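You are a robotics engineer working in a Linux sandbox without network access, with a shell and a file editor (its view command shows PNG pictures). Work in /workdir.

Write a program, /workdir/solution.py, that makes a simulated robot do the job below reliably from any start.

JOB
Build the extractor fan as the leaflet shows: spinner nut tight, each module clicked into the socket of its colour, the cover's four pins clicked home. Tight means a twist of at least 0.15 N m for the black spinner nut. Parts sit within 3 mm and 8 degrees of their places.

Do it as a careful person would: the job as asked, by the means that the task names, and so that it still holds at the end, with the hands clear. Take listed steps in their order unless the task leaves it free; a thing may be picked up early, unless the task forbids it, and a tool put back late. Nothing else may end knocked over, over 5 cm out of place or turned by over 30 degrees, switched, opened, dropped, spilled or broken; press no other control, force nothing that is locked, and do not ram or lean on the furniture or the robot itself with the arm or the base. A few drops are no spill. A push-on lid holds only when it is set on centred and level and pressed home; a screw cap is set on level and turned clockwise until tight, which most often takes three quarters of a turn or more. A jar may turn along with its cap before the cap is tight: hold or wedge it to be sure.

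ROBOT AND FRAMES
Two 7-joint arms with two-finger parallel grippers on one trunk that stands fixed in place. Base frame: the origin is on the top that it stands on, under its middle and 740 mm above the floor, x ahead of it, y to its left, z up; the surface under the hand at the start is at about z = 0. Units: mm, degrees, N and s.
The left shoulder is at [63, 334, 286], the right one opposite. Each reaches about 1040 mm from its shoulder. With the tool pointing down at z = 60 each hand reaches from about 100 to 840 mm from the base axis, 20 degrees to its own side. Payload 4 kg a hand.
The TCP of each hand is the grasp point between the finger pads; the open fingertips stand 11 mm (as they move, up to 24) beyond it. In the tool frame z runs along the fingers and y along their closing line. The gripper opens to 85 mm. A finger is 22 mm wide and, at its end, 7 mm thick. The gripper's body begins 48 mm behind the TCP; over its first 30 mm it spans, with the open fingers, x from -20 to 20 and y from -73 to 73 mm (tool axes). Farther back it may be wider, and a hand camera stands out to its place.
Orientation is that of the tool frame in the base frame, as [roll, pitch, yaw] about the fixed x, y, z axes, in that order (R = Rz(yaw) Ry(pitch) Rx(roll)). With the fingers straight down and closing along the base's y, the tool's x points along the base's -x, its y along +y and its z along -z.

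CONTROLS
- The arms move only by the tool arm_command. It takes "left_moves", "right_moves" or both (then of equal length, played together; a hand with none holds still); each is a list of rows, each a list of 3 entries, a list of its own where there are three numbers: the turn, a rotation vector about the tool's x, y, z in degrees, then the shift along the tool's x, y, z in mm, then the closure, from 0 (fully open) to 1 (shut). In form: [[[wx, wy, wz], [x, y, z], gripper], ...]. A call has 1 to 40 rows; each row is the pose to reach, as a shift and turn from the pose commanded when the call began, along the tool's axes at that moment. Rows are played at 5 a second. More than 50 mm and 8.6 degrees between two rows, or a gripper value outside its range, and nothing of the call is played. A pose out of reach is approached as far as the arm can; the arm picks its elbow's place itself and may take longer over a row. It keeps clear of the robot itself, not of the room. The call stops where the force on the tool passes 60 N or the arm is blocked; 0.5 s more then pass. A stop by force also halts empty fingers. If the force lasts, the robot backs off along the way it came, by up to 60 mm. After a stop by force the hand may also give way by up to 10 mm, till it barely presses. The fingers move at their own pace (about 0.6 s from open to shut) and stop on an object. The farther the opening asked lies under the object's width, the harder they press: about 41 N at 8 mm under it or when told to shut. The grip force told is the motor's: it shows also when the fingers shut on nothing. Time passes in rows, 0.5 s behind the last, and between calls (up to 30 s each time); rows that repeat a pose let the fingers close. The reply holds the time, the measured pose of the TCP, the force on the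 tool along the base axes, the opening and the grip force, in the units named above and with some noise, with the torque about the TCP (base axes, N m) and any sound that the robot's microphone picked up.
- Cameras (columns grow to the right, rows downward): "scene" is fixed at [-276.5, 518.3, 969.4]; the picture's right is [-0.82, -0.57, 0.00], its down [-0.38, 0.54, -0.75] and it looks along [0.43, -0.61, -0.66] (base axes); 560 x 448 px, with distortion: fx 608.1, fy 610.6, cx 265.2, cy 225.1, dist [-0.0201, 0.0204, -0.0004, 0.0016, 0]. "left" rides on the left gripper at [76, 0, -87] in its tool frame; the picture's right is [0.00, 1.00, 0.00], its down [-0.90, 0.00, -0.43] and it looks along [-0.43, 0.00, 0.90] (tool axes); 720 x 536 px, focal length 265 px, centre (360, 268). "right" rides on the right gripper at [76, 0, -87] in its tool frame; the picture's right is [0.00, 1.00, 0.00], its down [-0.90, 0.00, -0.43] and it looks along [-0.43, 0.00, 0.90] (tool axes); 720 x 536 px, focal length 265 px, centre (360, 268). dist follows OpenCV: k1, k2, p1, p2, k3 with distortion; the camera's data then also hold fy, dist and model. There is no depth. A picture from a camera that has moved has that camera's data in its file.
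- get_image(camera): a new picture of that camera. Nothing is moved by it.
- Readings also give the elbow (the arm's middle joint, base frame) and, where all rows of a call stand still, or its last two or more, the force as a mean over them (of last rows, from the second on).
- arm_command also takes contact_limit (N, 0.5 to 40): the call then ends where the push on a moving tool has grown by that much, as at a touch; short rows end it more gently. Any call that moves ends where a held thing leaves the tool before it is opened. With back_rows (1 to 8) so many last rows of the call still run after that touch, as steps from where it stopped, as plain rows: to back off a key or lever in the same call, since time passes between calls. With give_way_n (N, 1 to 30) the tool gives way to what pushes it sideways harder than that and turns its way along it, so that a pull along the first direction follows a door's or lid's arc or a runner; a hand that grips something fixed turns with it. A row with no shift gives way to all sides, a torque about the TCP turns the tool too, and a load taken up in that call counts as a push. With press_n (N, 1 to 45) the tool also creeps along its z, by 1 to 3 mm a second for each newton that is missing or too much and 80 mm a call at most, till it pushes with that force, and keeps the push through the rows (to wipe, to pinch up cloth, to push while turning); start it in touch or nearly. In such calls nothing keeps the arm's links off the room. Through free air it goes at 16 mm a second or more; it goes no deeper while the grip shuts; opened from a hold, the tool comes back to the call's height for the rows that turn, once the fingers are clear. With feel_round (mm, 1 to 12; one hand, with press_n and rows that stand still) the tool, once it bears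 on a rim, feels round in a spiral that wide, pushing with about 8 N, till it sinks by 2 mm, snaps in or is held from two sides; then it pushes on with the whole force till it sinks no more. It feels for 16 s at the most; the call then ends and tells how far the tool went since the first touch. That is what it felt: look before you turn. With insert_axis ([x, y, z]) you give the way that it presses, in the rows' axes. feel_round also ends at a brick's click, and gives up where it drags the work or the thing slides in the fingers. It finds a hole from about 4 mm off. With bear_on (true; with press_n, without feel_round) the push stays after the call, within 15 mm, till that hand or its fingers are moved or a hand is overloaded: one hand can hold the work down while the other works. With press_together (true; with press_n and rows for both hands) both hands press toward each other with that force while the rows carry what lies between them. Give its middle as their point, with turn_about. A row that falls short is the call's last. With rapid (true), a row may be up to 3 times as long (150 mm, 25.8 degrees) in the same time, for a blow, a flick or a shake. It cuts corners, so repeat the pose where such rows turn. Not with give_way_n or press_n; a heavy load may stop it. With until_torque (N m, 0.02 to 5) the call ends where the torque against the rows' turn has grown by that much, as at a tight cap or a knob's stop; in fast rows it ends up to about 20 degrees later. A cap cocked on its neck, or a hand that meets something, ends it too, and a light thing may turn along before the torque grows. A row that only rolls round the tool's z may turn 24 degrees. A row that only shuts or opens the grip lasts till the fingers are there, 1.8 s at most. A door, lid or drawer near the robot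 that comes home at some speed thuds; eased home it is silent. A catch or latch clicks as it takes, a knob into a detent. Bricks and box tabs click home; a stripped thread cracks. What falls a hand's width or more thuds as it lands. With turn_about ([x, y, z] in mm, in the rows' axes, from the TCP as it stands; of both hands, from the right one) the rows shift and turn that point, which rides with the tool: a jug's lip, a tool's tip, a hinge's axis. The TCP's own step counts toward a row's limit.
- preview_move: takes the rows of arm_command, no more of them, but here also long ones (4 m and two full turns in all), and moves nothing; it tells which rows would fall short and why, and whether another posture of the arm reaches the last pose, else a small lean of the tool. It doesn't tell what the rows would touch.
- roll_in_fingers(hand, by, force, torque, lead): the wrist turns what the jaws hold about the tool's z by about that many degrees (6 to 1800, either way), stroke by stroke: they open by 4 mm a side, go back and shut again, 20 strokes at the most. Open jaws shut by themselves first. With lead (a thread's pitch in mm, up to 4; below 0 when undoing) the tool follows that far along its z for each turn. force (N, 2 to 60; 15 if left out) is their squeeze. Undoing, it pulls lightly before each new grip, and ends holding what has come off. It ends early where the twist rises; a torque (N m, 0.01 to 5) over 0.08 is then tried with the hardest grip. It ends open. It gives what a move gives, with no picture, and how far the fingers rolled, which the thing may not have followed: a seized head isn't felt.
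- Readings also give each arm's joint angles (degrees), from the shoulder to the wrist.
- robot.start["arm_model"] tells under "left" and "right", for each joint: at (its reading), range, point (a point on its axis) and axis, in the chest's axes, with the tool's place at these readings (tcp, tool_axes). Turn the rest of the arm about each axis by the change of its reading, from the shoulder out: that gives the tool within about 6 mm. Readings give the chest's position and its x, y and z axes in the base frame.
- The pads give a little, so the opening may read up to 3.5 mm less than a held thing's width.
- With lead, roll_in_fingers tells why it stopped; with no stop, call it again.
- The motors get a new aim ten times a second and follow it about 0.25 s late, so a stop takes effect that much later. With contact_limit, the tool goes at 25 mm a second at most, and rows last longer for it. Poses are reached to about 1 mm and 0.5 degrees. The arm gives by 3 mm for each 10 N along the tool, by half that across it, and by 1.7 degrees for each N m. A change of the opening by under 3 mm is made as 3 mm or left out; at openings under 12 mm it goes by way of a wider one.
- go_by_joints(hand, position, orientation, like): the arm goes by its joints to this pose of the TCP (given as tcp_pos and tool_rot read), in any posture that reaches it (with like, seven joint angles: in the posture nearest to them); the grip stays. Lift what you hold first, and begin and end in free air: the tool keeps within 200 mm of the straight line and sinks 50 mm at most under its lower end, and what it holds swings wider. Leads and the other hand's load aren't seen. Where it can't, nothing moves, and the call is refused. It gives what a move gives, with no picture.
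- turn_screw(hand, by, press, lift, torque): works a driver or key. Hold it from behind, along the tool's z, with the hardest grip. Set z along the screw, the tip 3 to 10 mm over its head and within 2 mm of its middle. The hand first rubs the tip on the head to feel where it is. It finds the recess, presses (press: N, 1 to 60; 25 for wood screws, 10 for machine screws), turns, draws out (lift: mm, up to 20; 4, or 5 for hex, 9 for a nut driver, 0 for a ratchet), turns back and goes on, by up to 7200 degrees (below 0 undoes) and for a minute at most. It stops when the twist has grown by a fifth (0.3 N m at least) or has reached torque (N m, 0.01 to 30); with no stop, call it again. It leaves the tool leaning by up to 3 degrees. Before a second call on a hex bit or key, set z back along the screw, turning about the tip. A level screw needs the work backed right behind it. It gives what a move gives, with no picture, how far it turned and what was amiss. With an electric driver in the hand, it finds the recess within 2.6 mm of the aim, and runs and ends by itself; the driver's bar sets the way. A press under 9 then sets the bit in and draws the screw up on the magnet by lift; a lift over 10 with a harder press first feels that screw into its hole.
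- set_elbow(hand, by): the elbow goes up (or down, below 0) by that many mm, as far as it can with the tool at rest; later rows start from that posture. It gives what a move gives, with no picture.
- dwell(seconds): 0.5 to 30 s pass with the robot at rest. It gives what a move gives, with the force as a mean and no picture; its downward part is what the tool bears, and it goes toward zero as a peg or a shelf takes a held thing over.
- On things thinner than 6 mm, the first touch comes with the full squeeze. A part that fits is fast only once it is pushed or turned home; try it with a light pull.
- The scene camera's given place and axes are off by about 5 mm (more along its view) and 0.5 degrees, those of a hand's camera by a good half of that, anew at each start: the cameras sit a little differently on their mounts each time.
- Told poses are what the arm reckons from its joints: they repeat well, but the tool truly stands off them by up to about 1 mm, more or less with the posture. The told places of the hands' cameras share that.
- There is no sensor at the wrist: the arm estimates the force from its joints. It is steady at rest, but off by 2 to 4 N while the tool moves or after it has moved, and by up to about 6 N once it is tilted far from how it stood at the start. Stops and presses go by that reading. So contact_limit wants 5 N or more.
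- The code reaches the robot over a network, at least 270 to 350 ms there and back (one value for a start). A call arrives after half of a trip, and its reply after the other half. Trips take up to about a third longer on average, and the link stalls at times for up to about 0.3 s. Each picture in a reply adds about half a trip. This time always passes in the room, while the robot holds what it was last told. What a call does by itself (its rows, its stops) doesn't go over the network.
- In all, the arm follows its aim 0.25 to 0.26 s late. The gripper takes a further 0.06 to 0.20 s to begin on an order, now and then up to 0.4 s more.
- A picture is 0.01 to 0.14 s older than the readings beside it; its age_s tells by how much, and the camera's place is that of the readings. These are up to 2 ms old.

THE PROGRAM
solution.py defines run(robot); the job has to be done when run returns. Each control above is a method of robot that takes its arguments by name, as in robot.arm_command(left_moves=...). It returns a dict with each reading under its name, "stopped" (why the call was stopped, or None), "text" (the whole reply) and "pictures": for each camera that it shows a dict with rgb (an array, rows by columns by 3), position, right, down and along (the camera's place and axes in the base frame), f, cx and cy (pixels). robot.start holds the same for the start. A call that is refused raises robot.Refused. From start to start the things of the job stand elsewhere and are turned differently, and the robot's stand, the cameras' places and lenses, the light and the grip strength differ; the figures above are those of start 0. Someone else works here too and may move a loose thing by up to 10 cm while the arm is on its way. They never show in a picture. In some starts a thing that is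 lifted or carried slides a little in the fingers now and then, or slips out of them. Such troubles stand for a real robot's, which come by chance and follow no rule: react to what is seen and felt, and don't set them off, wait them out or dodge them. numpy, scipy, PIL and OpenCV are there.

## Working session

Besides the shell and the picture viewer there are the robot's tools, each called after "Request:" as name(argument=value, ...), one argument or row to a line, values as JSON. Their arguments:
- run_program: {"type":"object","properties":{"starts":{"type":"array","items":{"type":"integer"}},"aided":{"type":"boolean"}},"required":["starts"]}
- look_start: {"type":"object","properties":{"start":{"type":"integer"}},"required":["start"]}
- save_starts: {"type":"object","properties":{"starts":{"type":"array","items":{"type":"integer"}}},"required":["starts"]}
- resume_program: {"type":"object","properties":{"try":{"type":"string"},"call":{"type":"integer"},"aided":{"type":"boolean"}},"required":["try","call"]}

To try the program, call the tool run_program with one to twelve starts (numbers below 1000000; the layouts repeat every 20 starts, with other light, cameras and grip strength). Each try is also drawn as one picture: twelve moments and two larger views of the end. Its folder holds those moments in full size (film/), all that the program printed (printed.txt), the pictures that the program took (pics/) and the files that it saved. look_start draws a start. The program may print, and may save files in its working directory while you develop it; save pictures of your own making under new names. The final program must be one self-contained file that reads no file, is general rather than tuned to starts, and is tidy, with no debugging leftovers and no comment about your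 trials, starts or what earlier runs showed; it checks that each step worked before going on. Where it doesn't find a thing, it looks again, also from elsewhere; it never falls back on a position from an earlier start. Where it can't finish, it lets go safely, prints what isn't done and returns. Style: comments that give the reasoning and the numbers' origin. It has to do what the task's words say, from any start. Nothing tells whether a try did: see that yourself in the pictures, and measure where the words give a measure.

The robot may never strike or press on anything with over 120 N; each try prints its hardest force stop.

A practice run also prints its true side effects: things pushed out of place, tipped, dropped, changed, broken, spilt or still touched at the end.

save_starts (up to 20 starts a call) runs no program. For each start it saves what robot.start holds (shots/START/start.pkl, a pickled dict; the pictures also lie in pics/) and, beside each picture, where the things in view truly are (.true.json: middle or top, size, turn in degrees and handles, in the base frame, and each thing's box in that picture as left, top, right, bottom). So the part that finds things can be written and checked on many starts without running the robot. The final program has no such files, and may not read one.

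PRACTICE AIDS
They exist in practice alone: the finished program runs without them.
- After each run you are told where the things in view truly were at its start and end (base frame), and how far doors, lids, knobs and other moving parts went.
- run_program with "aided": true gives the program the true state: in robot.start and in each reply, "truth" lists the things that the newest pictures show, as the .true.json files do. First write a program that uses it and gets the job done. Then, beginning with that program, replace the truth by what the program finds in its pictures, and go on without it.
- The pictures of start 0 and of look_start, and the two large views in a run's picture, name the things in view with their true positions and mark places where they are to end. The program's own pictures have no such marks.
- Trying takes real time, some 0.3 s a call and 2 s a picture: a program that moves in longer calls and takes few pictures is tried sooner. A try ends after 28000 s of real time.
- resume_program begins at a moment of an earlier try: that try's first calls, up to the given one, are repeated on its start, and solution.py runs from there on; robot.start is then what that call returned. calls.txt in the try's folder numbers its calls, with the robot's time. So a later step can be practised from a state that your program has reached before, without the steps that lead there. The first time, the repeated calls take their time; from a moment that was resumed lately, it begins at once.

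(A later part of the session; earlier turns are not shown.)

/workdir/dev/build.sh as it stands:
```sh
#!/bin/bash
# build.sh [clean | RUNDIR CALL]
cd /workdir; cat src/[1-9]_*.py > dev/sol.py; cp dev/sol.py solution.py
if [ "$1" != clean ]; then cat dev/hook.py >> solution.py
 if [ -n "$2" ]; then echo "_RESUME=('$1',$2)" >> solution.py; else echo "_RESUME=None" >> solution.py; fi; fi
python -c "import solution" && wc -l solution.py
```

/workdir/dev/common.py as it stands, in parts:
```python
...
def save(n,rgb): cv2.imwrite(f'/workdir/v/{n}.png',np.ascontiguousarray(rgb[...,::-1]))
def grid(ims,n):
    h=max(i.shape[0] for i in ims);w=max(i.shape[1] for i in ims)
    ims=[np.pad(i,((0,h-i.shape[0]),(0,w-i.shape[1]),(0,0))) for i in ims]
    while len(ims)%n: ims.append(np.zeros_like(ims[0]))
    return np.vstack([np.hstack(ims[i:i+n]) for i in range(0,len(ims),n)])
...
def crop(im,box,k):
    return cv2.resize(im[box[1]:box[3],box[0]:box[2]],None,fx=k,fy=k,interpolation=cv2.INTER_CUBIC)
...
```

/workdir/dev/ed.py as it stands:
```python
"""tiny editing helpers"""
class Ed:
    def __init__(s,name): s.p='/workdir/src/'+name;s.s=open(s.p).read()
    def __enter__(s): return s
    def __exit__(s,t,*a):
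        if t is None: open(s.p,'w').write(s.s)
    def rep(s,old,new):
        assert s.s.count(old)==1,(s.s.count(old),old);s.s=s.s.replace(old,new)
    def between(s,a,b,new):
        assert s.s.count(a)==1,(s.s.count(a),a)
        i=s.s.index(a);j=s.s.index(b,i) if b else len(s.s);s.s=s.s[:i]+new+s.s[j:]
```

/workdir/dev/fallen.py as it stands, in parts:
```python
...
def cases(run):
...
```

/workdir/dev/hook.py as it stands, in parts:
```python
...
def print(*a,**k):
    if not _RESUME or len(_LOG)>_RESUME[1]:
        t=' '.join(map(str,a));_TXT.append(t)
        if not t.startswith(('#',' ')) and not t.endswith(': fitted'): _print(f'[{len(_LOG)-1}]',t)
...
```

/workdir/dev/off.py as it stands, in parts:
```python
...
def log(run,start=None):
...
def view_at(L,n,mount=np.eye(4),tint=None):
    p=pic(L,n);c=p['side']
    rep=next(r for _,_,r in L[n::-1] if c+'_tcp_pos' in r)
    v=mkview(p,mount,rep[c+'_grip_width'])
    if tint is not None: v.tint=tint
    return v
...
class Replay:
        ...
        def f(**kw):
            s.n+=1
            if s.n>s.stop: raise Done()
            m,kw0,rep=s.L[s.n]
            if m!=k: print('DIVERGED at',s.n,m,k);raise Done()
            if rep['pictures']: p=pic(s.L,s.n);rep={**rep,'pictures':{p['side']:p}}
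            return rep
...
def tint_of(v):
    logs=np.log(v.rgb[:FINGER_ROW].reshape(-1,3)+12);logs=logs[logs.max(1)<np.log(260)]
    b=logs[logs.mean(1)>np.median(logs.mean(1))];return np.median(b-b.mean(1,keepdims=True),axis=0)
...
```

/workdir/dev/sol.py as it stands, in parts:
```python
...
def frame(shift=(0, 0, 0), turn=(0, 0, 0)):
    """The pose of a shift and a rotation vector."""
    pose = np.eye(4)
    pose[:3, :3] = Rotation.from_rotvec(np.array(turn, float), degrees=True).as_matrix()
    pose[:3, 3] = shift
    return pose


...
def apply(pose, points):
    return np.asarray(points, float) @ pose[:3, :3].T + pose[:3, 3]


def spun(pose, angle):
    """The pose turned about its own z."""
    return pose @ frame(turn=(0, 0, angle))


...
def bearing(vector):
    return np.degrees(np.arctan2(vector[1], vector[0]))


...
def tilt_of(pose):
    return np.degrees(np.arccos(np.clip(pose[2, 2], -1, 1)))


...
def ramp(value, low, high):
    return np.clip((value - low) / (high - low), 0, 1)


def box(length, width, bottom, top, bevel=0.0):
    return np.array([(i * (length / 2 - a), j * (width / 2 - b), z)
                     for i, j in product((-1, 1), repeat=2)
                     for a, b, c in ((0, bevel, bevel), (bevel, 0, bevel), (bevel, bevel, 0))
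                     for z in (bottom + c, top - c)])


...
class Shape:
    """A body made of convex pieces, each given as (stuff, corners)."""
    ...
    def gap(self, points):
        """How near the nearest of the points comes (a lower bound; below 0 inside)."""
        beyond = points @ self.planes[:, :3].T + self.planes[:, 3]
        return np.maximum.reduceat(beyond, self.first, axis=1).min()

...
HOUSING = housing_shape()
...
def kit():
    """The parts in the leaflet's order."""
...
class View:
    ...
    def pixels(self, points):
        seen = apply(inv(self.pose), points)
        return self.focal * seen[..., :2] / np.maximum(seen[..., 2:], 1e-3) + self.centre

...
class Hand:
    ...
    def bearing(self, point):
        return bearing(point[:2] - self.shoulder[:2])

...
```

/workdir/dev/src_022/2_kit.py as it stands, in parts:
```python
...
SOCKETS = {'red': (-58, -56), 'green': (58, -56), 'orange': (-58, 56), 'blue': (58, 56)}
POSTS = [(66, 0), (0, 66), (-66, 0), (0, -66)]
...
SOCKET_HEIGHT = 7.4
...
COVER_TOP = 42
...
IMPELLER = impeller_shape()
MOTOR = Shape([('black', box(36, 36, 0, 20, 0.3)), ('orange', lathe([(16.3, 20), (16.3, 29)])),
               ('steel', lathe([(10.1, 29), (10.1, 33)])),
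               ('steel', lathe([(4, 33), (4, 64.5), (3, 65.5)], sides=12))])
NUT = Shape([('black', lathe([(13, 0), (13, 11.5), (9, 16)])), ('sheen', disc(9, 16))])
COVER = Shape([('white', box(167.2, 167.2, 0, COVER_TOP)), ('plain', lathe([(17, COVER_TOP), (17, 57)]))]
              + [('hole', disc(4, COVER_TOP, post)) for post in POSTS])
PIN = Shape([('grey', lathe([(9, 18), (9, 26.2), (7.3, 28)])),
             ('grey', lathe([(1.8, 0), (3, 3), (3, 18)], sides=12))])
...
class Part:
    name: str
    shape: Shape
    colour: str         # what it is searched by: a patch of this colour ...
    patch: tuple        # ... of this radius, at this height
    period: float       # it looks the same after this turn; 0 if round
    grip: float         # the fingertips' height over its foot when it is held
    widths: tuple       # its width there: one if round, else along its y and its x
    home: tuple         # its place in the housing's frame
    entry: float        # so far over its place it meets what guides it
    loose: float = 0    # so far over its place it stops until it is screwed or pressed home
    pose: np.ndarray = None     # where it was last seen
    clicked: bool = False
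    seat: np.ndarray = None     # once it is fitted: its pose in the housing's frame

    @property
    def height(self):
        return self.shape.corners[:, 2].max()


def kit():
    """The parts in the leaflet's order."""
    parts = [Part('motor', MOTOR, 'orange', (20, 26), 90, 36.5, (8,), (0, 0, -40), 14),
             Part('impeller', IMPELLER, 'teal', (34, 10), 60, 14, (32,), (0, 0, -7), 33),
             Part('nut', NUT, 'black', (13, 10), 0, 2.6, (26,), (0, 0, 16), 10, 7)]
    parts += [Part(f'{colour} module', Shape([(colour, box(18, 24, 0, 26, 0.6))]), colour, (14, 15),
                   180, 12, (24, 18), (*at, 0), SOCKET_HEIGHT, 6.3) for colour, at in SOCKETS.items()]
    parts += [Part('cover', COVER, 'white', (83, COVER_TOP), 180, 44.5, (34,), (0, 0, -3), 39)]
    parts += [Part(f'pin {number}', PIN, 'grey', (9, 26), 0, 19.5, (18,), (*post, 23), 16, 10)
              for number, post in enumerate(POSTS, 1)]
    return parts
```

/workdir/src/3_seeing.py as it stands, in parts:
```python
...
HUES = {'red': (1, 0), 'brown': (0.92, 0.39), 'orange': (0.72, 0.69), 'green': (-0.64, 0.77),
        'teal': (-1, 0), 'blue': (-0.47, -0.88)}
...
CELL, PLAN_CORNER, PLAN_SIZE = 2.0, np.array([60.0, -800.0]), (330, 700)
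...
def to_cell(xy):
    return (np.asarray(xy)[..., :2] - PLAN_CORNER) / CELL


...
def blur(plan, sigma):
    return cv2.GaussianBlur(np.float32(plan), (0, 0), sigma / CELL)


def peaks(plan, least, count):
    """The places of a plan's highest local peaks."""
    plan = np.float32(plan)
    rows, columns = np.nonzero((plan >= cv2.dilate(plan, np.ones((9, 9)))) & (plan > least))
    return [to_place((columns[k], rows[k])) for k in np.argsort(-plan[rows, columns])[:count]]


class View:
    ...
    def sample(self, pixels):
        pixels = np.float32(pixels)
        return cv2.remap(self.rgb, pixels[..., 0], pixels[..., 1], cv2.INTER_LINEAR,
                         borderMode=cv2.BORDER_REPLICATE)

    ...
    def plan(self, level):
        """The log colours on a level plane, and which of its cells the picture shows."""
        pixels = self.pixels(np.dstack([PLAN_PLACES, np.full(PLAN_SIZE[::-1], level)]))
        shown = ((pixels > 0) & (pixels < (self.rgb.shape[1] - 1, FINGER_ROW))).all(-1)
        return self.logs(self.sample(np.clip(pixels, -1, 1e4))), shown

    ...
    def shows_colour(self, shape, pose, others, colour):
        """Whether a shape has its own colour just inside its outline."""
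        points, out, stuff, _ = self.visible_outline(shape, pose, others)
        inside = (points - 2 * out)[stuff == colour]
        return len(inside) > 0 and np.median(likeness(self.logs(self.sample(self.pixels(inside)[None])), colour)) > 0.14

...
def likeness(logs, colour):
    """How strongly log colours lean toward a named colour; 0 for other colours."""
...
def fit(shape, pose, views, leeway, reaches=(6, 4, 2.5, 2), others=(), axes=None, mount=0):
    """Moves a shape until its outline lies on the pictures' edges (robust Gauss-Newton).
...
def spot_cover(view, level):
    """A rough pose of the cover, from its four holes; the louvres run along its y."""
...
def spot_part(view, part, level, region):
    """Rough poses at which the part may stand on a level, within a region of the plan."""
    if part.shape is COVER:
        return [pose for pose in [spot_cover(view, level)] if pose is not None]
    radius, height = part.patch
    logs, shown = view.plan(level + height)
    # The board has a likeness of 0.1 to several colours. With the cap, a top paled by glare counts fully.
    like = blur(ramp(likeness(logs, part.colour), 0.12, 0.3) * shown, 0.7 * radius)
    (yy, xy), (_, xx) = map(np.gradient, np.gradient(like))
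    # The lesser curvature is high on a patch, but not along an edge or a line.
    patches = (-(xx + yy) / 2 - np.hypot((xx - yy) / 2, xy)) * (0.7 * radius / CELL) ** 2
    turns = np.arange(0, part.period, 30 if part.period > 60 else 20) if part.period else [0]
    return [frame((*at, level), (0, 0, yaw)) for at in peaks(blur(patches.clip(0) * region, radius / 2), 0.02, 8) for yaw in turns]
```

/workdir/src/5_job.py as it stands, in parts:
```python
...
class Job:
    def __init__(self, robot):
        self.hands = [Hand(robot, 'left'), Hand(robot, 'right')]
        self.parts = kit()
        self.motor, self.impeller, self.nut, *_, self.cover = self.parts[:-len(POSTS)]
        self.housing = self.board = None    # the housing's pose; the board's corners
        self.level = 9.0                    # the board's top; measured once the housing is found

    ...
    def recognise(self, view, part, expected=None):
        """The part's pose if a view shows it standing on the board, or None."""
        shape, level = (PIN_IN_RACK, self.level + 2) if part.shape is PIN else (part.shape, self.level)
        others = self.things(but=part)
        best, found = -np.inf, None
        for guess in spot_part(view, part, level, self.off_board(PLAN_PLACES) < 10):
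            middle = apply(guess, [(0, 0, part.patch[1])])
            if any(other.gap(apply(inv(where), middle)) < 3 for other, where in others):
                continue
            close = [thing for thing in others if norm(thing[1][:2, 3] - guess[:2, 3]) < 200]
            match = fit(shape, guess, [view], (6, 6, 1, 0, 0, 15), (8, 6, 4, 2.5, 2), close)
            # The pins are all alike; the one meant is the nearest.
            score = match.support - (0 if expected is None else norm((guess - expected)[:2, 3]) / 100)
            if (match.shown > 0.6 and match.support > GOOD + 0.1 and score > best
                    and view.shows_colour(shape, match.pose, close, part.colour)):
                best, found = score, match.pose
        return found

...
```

```bash
cd /workdir/dev && python - <<'E'
from ed import Ed
with Ed('2_kit.py') as e:
    e.rep('''    colour: str         # what it is searched by: a patch of this colour ...
    patch: tuple        # ... of this radius, at this height
''','''    patches: list       # what it is searched by, as (colour, radius, height); its own colour first
''')
    e.rep('''    grip: float         # the fingertips' height over its foot when it is held
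''','''    grip: float         # the fingertips' height over its foot when it is held from above
    waist: float        # where they cross its axis when it is held aslant, having fallen over
''')
    e.between('''    parts = [Part('motor\'''','''    return parts''','''    parts = [Part('motor', MOTOR, [('orange', 20, 26), ('steel', 10, 33)], 90, 36.5, 50, (8,), (0, 0, -40), 14),
             Part('impeller', IMPELLER, [('teal', 34, 10)], 60, 14, 18, (32,), (0, 0, -7), 33),
             Part('nut', NUT, [('black', 13, 10), ('steel', 13, 10)], 0, 2.6, 7, (26,), (0, 0, 16), 10, 7)]
    parts += [Part(f'{colour} module', Shape([(colour, box(18, 24, 0, 26, 0.6))]), [(colour, 14, 15)],
                   180, 12, 15, (24, 18), (*at, 0), SOCKET_HEIGHT, 6.3) for colour, at in SOCKETS.items()]
    parts += [Part('cover', COVER, [('white', 83, COVER_TOP)], 180, 44.5, 52, (34,), (0, 0, -3), 39)]
    parts += [Part(f'pin {number}', PIN, [('grey', 9, 24)], 0, 19.5, 21, (18,), (*post, 23), 16, 10)
              for number, post in enumerate(POSTS, 1)]
''')
    e.rep('''    @property
    def height(self):''','''    @property
    def colour(self):
        return self.patches[0][0]

    @property
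    def height(self):''')
with Ed('3_seeing.py') as e:
    e.between('def spot_part(',None,'''def patches_in(view, colour, radius, level):
    """A plan of a level that is high where a view shows a patch of a colour and radius."""
    logs, shown = view.plan(level)
    if colour in ('grey', 'steel'):     # cooler than the wood, board or coil around it
        like = 2 * (logs[..., 2] - logs[..., 0])
    elif colour == 'dark':
        like = -2 * logs.mean(2)
    else:   # The board has a likeness of 0.1 to several colours; with the cap, glare hardly matters.
        like = ramp(likeness(logs, colour), 0.12, 0.3)
    sigma = 0.7 * radius
    (yy, xy), (_, xx) = map(np.gradient, np.gradient(blur(like * shown, sigma) / (blur(shown, sigma) + 1e-3)))
    # The lesser curvature is high on a patch, but not along an edge or a line.
    curvature = (-(xx + yy) / 2 - np.hypot((xx - yy) / 2, xy)) * (sigma / CELL) ** 2
    return blur(curvature.clip(0) * shown, radius / 2)


def spot_part(view, part, level, region):
    """Rough poses at which the part may stand on a level, within a region of the plan."""
    if part.shape is COVER:
        return [pose for pose in [spot_cover(view, level)] if pose is not None]
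    turns = np.arange(0, part.period, 30 if part.period > 60 else 20) if part.period else [0]
    return [frame((*at, level), (0, 0, yaw)) for colour, radius, height in part.patches
            for at in peaks(patches_in(view, colour, radius, level + height) * region, 0.02, 10) for yaw in turns]
''')
with Ed('5_job.py') as e:
    e.rep("part.patch[1]","part.patches[0][2]")
E
cd .. && dev/build.sh && cd dev && python t13.py 24 && python fallen.py | cut -c1-170
```

```text
1252 solution.py
impeller {'ok': 26} []
nut {'ok': 132} []
red module {'ok': 102} []
green module {'ok': 74} []
orange module {'ok': 72, 'sup': 4} [(25, 7, 'sup0.38'), (32, 8, 'sup0.41'), (33, 9, 'sup0.47'), (34, 8, 'sup0.50')]
blue module {'ok': 71} []
motor {'ok': 44} []
pin {'ok': 144} []
cover {'ok': 11} []
8 pin 1 [65, 67, 73] [([195.0, -322.0, 23.0], 113.0, 180)]
8 pin 3 [92, 94, 97] [([195.0, -322.0, 23.0], 113.0, 180), ([290.0, -450.0, 18.0], -93.0, 90)]
10 pin 1 [65, 67, 70] [([261.0, -378.0, 18.0], 144.0, 90)]
10 pin 2 [86, 88, 91] [([116.0, -316.0, 9.0], -2.0, 90), ([261.0, -378.0, 18.0], 144.0, 90)]
10 pin 4 [130, 132, 135] [([116.0, -316.0, 9.0], -2.0, 90), ([261.0, -378.0, 18.0], 144.0, 90), ([285.0, -310.0, 17.0], 90.0, 70)]
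11 green module [59, 61, 64] [([362.0, -38.0, 22.0], -52.0, 0)]
11 orange module [79, 81, 84] [([390.0, -80.0, 21.0], 134.0, 90)]
12 green module [53, 55, 58] [([353.0, -43.0, 21.0], 149.0, 90)]
12 blue module [89, 92, 95] [([380.0, -9.0, 18.0], 4.0, 90)]
13 blue module [80, 82, 85] [([399.0, 30.0, 22.0], -43.0, 0), ([454.0, 257.0, 19.0], -91.0, 0)]
14 pin 3 [80, 82, 86] [([18.0, -134.0, 14.0], 114.0, 180)]
14 pin 4 [110, 112, 115] [([18.0, -134.0, 14.0], 114.0, 180), ([254.0, -327.0, 23.0], 3.0, 180)]
15 nut [77, 79, 82] [([314.0, -187.0, 64.0], -85.0, 14)]
15 green module [110, 112, 115] [([198.0, -87.0, 22.0], -98.0, 0)]
15 blue module [143, 145, 148] [([404.0, -2.0, 21.0], 10.0, 90)]
```

```bash
cd /workdir/dev && cat > t16.py <<'E'
from off import *
ims=[]
for st in (24,27,32,34):
    L=log(24,st);k=0
    for n in range(5,34):
        if L[n][0]!='get_image' or k>=2: continue
        v=view_at(L,n);c=np.array([220,-56,35.]);u=v.pixels(c).astype(int)
        if 70<u[0]<650 and 70<u[1]<250 and norm(v.pose[:3,3]-c)<270:
            ims.append(crop(np.uint8(v.rgb),[u[0]-68,u[1]-68,u[0]+68,u[1]+68],2.2).copy());k+=1
save('m',grid(ims,4))
E
python t16.py
```

```text
(no output)
```

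View /workdir/v/m.png

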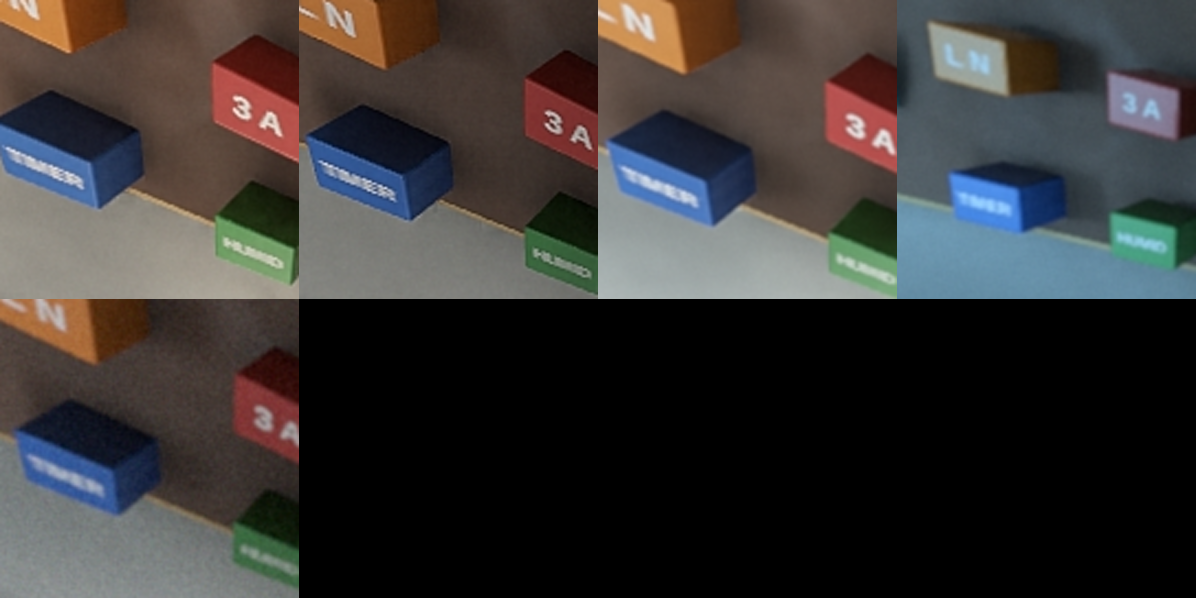

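```bash
cd /workdir/dev && python - <<'E'
from ed import Ed
with Ed('3_seeing.py') as e:
    e.s=e.s.rstrip('\n')+'''


def spot_fallen(views, part, levels, region):
    """Rough poses at which a part may lie, any way up, where two views at least show a patch like it."""
    colour, radius, height = part.patches[0]
    spots = []
    for cue in [colour] + ['dark'] * (colour not in HUES):      # on grey or white, it has no other
        answers = np.array([np.sort([patches_in(view, cue, radius, level) for view in views], axis=0)[-2]
                            for level in levels])
        for at in peaks(answers.max(0) * region, 0.02, 6):
            column, row = to_cell(at).astype(int)
            spots.append((*at, levels[answers[:, row, column].argmax()]))
    rests = [(yaw, slant, 0) for slant in (0, 180) for yaw in np.arange(0, part.period or 1, 30)]
    if part.height > radius:
        rests += product(range(0, 360, 30), [90], (0, 90)[:len(part.widths)])
    return [[frame(at, (0, 0, yaw)) @ spun(frame(turn=(0, slant, 0)), spin) @ frame((0, 0, -height))
             for yaw, slant, spin in rests] for at in spots]


def lettering(views, part, pose):
    """How clearly the face that is taken for a module's top bears the white lettering."""
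    face = apply(pose, [[(x, y, part.height) for y in range(-8, 9)] for x in (-6, -1.5, 0, 1.5, 6)])
    found = [0]
    for view in views:
        sight = view.pose[:3, 3] - face[2, 8]
        if sight @ pose[:3, 2] > 0.25 * norm(sight):
            weakest = view.logs(view.sample(view.pixels(face))).min(2)
            found.append(weakest[1:4].mean() - weakest[[0, 4]].mean(1).max())
    return max(found)


'''
E
cd .. && dev/build.sh >/dev/null && cd dev && cat > t17.py <<'E'
from off import *
from fallen import cases
import time
def recognise_fallen(views,part,others,region):
    found=[]
    for guesses in spot_fallen(views,part,np.arange(6,116,8),region):
        spot=apply(guesses[0],[(0,0,part.patches[0][2])])
        if any(o.gap(apply(inv(w),spot))<-2 for o,w in others): continue
        close=[t for t in others if norm(t[1][:2,3]-spot[0,:2])<130]
        for g in guesses:
            m=fit(part.shape,g,views,(5,5,5,10,10,20),(8,5,3,2),close,frame(spot[0]))
            if m.shown>0.4 and m.support>0.3 and sum(v.shows_colour(part.shape,m.pose,close,part.colour) for v in views)>=2:
                found.append((m.support,lettering(views,part,m.pose) if 'module' in part.name else 0,m))
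    return found
for st,L,name,ns,T in cases(23):
    if len(sys.argv)>1 and str(st) not in sys.argv[1:]: continue
    T=[t for t in T if not(abs(t['centre'][0]-201)<2 and t['centre'][2]==25) and t['centre'][1]<200]
    tint={}
    for n,(k,kw,r) in enumerate(L):
        if k=='get_image' and kw['camera'] not in tint: tint[kw['camera']]=tint_of(view_at(L,n))
    views=[view_at(L,n,tint=tint[L[n][1]['camera']]) for n in ns]
    parts=kit();part=next(p for p in parts if p.name==name)
    others=[(HOUSING,frame((265,-210,53)))]
    for t in L[ns[-1]][2]['truth']:
        if 'cover' in t['name']: others.append((COVER,frame(np.subtract(t['centre'],(0,0,29)))))
        if 'pin' in t['name'] and t['centre'][2]==25: others.append((PIN,frame((*t['centre'][:2],11))))
    t0=time.time();F=recognise_fallen(views,part,others,np.ones(PLAN_SIZE[::-1]));F.sort(key=lambda f:-f[0]-min(f[1],.3))
    print(st,name,f'{time.time()-t0:.0f}s',[(t['centre'],t['yaw'],t['tilt']) for t in T[-2:]],'dist',[round(norm(v.pose[:3,3]-T[-1]['centre'])) for v in views])
    seen=[]
    for s,l,m in F:
        c=apply(m.pose,(0,0,part.height/2))
        if any(norm(c-a)<6 and m.pose[:3,2]@z>0.9 for a,z in seen): continue
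        seen.append((c,m.pose[:3,2]))
        if len(seen)<=3: print(f'      sup {s:.2f} shown {m.shown:.2f} let {l:.2f} at {c.round()} tilt {tilt_of(m.pose):.0f} axis {bearing(m.pose[:3,2]):.0f}')
E
time python t17.py
```

```text
8 pin 1 4s [([195.0, -322.0, 23.0], 113.0, 180)] dist [253, 257, 249]
      sup 0.56 shown 1.00 let 0.00 at [ 196. -325.   14.] tilt 162 axis 84
      sup 0.42 shown 1.00 let 0.00 at [ 190. -329.    7.] tilt 77 axis 42
      sup 0.41 shown 1.00 let 0.00 at [ 205. -329.    9.] tilt 89 axis 154
8 pin 3 4s [([195.0, -322.0, 23.0], 113.0, 180), ([290.0, -450.0, 18.0], -93.0, 90)] dist [250, 278, 276]
      sup 1.00 shown 0.43 let 0.00 at [ 199. -402.    9.] tilt 2 axis 160
      sup 1.00 shown 0.43 let 0.00 at [ 199. -402.   27.] tilt 179 axis -55
      sup 1.00 shown 0.47 let 0.00 at [ 199. -497.   28.] tilt 179 axis -150
10 pin 1 5s [([261.0, -378.0, 18.0], 144.0, 90)] dist [256, 270, 259]
      sup 0.67 shown 1.00 let 0.00 at [ 258. -378.   26.] tilt 83 axis -125
      sup 0.67 shown 0.53 let 0.00 at [ 200. -486.   44.] tilt 177 axis -61
      sup 0.58 shown 1.00 let 0.00 at [ 253. -384.   29.] tilt 166 axis 31
10 pin 2 3s [([116.0, -316.0, 9.0], -2.0, 90), ([261.0, -378.0, 18.0], 144.0, 90)] dist [271, 285, 283]
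      sup 0.53 shown 0.52 let 0.00 at [ 202. -411.   11.] tilt 100 axis -145
      sup 0.45 shown 0.50 let 0.00 at [ 196. -412.   20.] tilt 174 axis -94
      sup 0.36 shown 0.68 let 0.00 at [ 188. -421.    7.] tilt 84 axis 34
10 pin 4 3s [([261.0, -378.0, 18.0], 144.0, 90), ([285.0, -310.0, 17.0], 90.0, 70)] dist [264, 259, 271]
      sup 0.61 shown 1.00 let 0.00 at [ 257. -374.   42.] tilt 173 axis -96
      sup 0.58 shown 1.00 let 0.00 at [ 260. -369.   34.] tilt 100 axis -123
      sup 0.57 shown 1.00 let 0.00 at [ 256. -376.   24.] tilt 6 axis 97
11 green module 2s [([362.0, -38.0, 22.0], -52.0, 0)] dist [258, 259, 257]
      sup 0.55 shown 1.00 let 0.44 at [362. -37.  20.] tilt 2 axis -56
      sup 0.57 shown 1.00 let 0.00 at [362. -38.  23.] tilt 80 axis 126
      sup 0.52 shown 1.00 let 0.00 at [362. -38.  22.] tilt 99 axis -57
11 orange module 2s [([390.0, -80.0, 21.0], 134.0, 90)] dist [256, 259, 260]
      sup 0.57 shown 1.00 let 0.00 at [390. -81.  20.] tilt 7 axis 118
      sup 0.56 shown 1.00 let 0.00 at [391. -80.  10.] tilt 87 axis -52
      sup 0.53 shown 1.00 let 0.00 at [390. -80.  20.] tilt 98 axis -55
12 green module 2s [([353.0, -43.0, 21.0], 149.0, 90)] dist [264, 260, 261]
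      sup 0.69 shown 1.00 let 0.00 at [353. -43.  23.] tilt 174 axis -48
      sup 0.58 shown 1.00 let 0.00 at [353. -43.  26.] tilt 5 axis 101
      sup 0.58 shown 1.00 let 0.00 at [353. -43.  24.] tilt 90 axis -54
12 blue module 2s [([380.0, -9.0, 18.0], 4.0, 90)] dist [266, 269, 259]
      sup 0.72 shown 1.00 let 0.00 at [381.  -8.  22.] tilt 89 axis 4
      sup 0.69 shown 1.00 let 0.00 at [381.  -8.  21.] tilt 93 axis -176
      sup 0.63 shown 1.00 let 0.00 at [381.  -8.  21.] tilt 19 axis 102
13 blue module 2s [([399.0, 30.0, 22.0], -43.0, 0)] dist [257, 257, 258]
      sup 0.71 shown 1.00 let 0.72 at [400.  29.  12.] tilt 2 axis 44
      sup 0.77 shown 1.00 let 0.00 at [400.  29.  13.] tilt 86 axis 138
      sup 0.74 shown 1.00 let 0.00 at [400.  30.  12.] tilt 96 axis -39
14 pin 3 4s [([18.0, -134.0, 14.0], 114.0, 180)] dist [342, 353, 312]
      sup 0.46 shown 1.00 let 0.00 at [ 404. -103.   34.] tilt 109 axis 75
      sup 0.39 shown 1.00 let 0.00 at [406. -96.  22.] tilt 6 axis -6
      sup 0.38 shown 1.00 let 0.00 at [406. -25.  23.] tilt 76 axis -158
14 pin 4 4s [([18.0, -134.0, 14.0], 114.0, 180), ([254.0, -327.0, 23.0], 3.0, 180)] dist [256, 255, 258]
      sup 0.80 shown 1.00 let 0.00 at [ 255. -327.   27.] tilt 178 axis -143
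      sup 0.70 shown 1.00 let 0.00 at [ 255. -327.   11.] tilt 6 axis -44
      sup 0.47 shown 0.60 let 0.00 at [ 536. -299.   40.] tilt 91 axis -163
15 nut 5s [([314.0, -187.0, 64.0], -85.0, 14)] dist [224, 232, 213]
      sup 0.35 shown 0.79 let 0.00 at [ 289. -173.   11.] tilt 90 axis -47
      sup 0.34 shown 0.71 let 0.00 at [ 230. -279.   51.] tilt 15 axis -93
15 green module 3s [([198.0, -87.0, 22.0], -98.0, 0)] dist [268, 261, 265]
      sup 0.78 shown 1.00 let 0.51 at [196. -87.  15.] tilt 2 axis -52
      sup 0.78 shown 1.00 let 0.00 at [196. -87.  15.] tilt 178 axis 131
      sup 0.74 shown 1.00 let 0.00 at [196. -87.  16.] tilt 93 axis -96
15 blue module 2s [([404.0, -2.0, 21.0], 10.0, 90)] dist [315, 328, 288]
real	0m49.445s
user	0m48.836s
sys	0m1.144s
```

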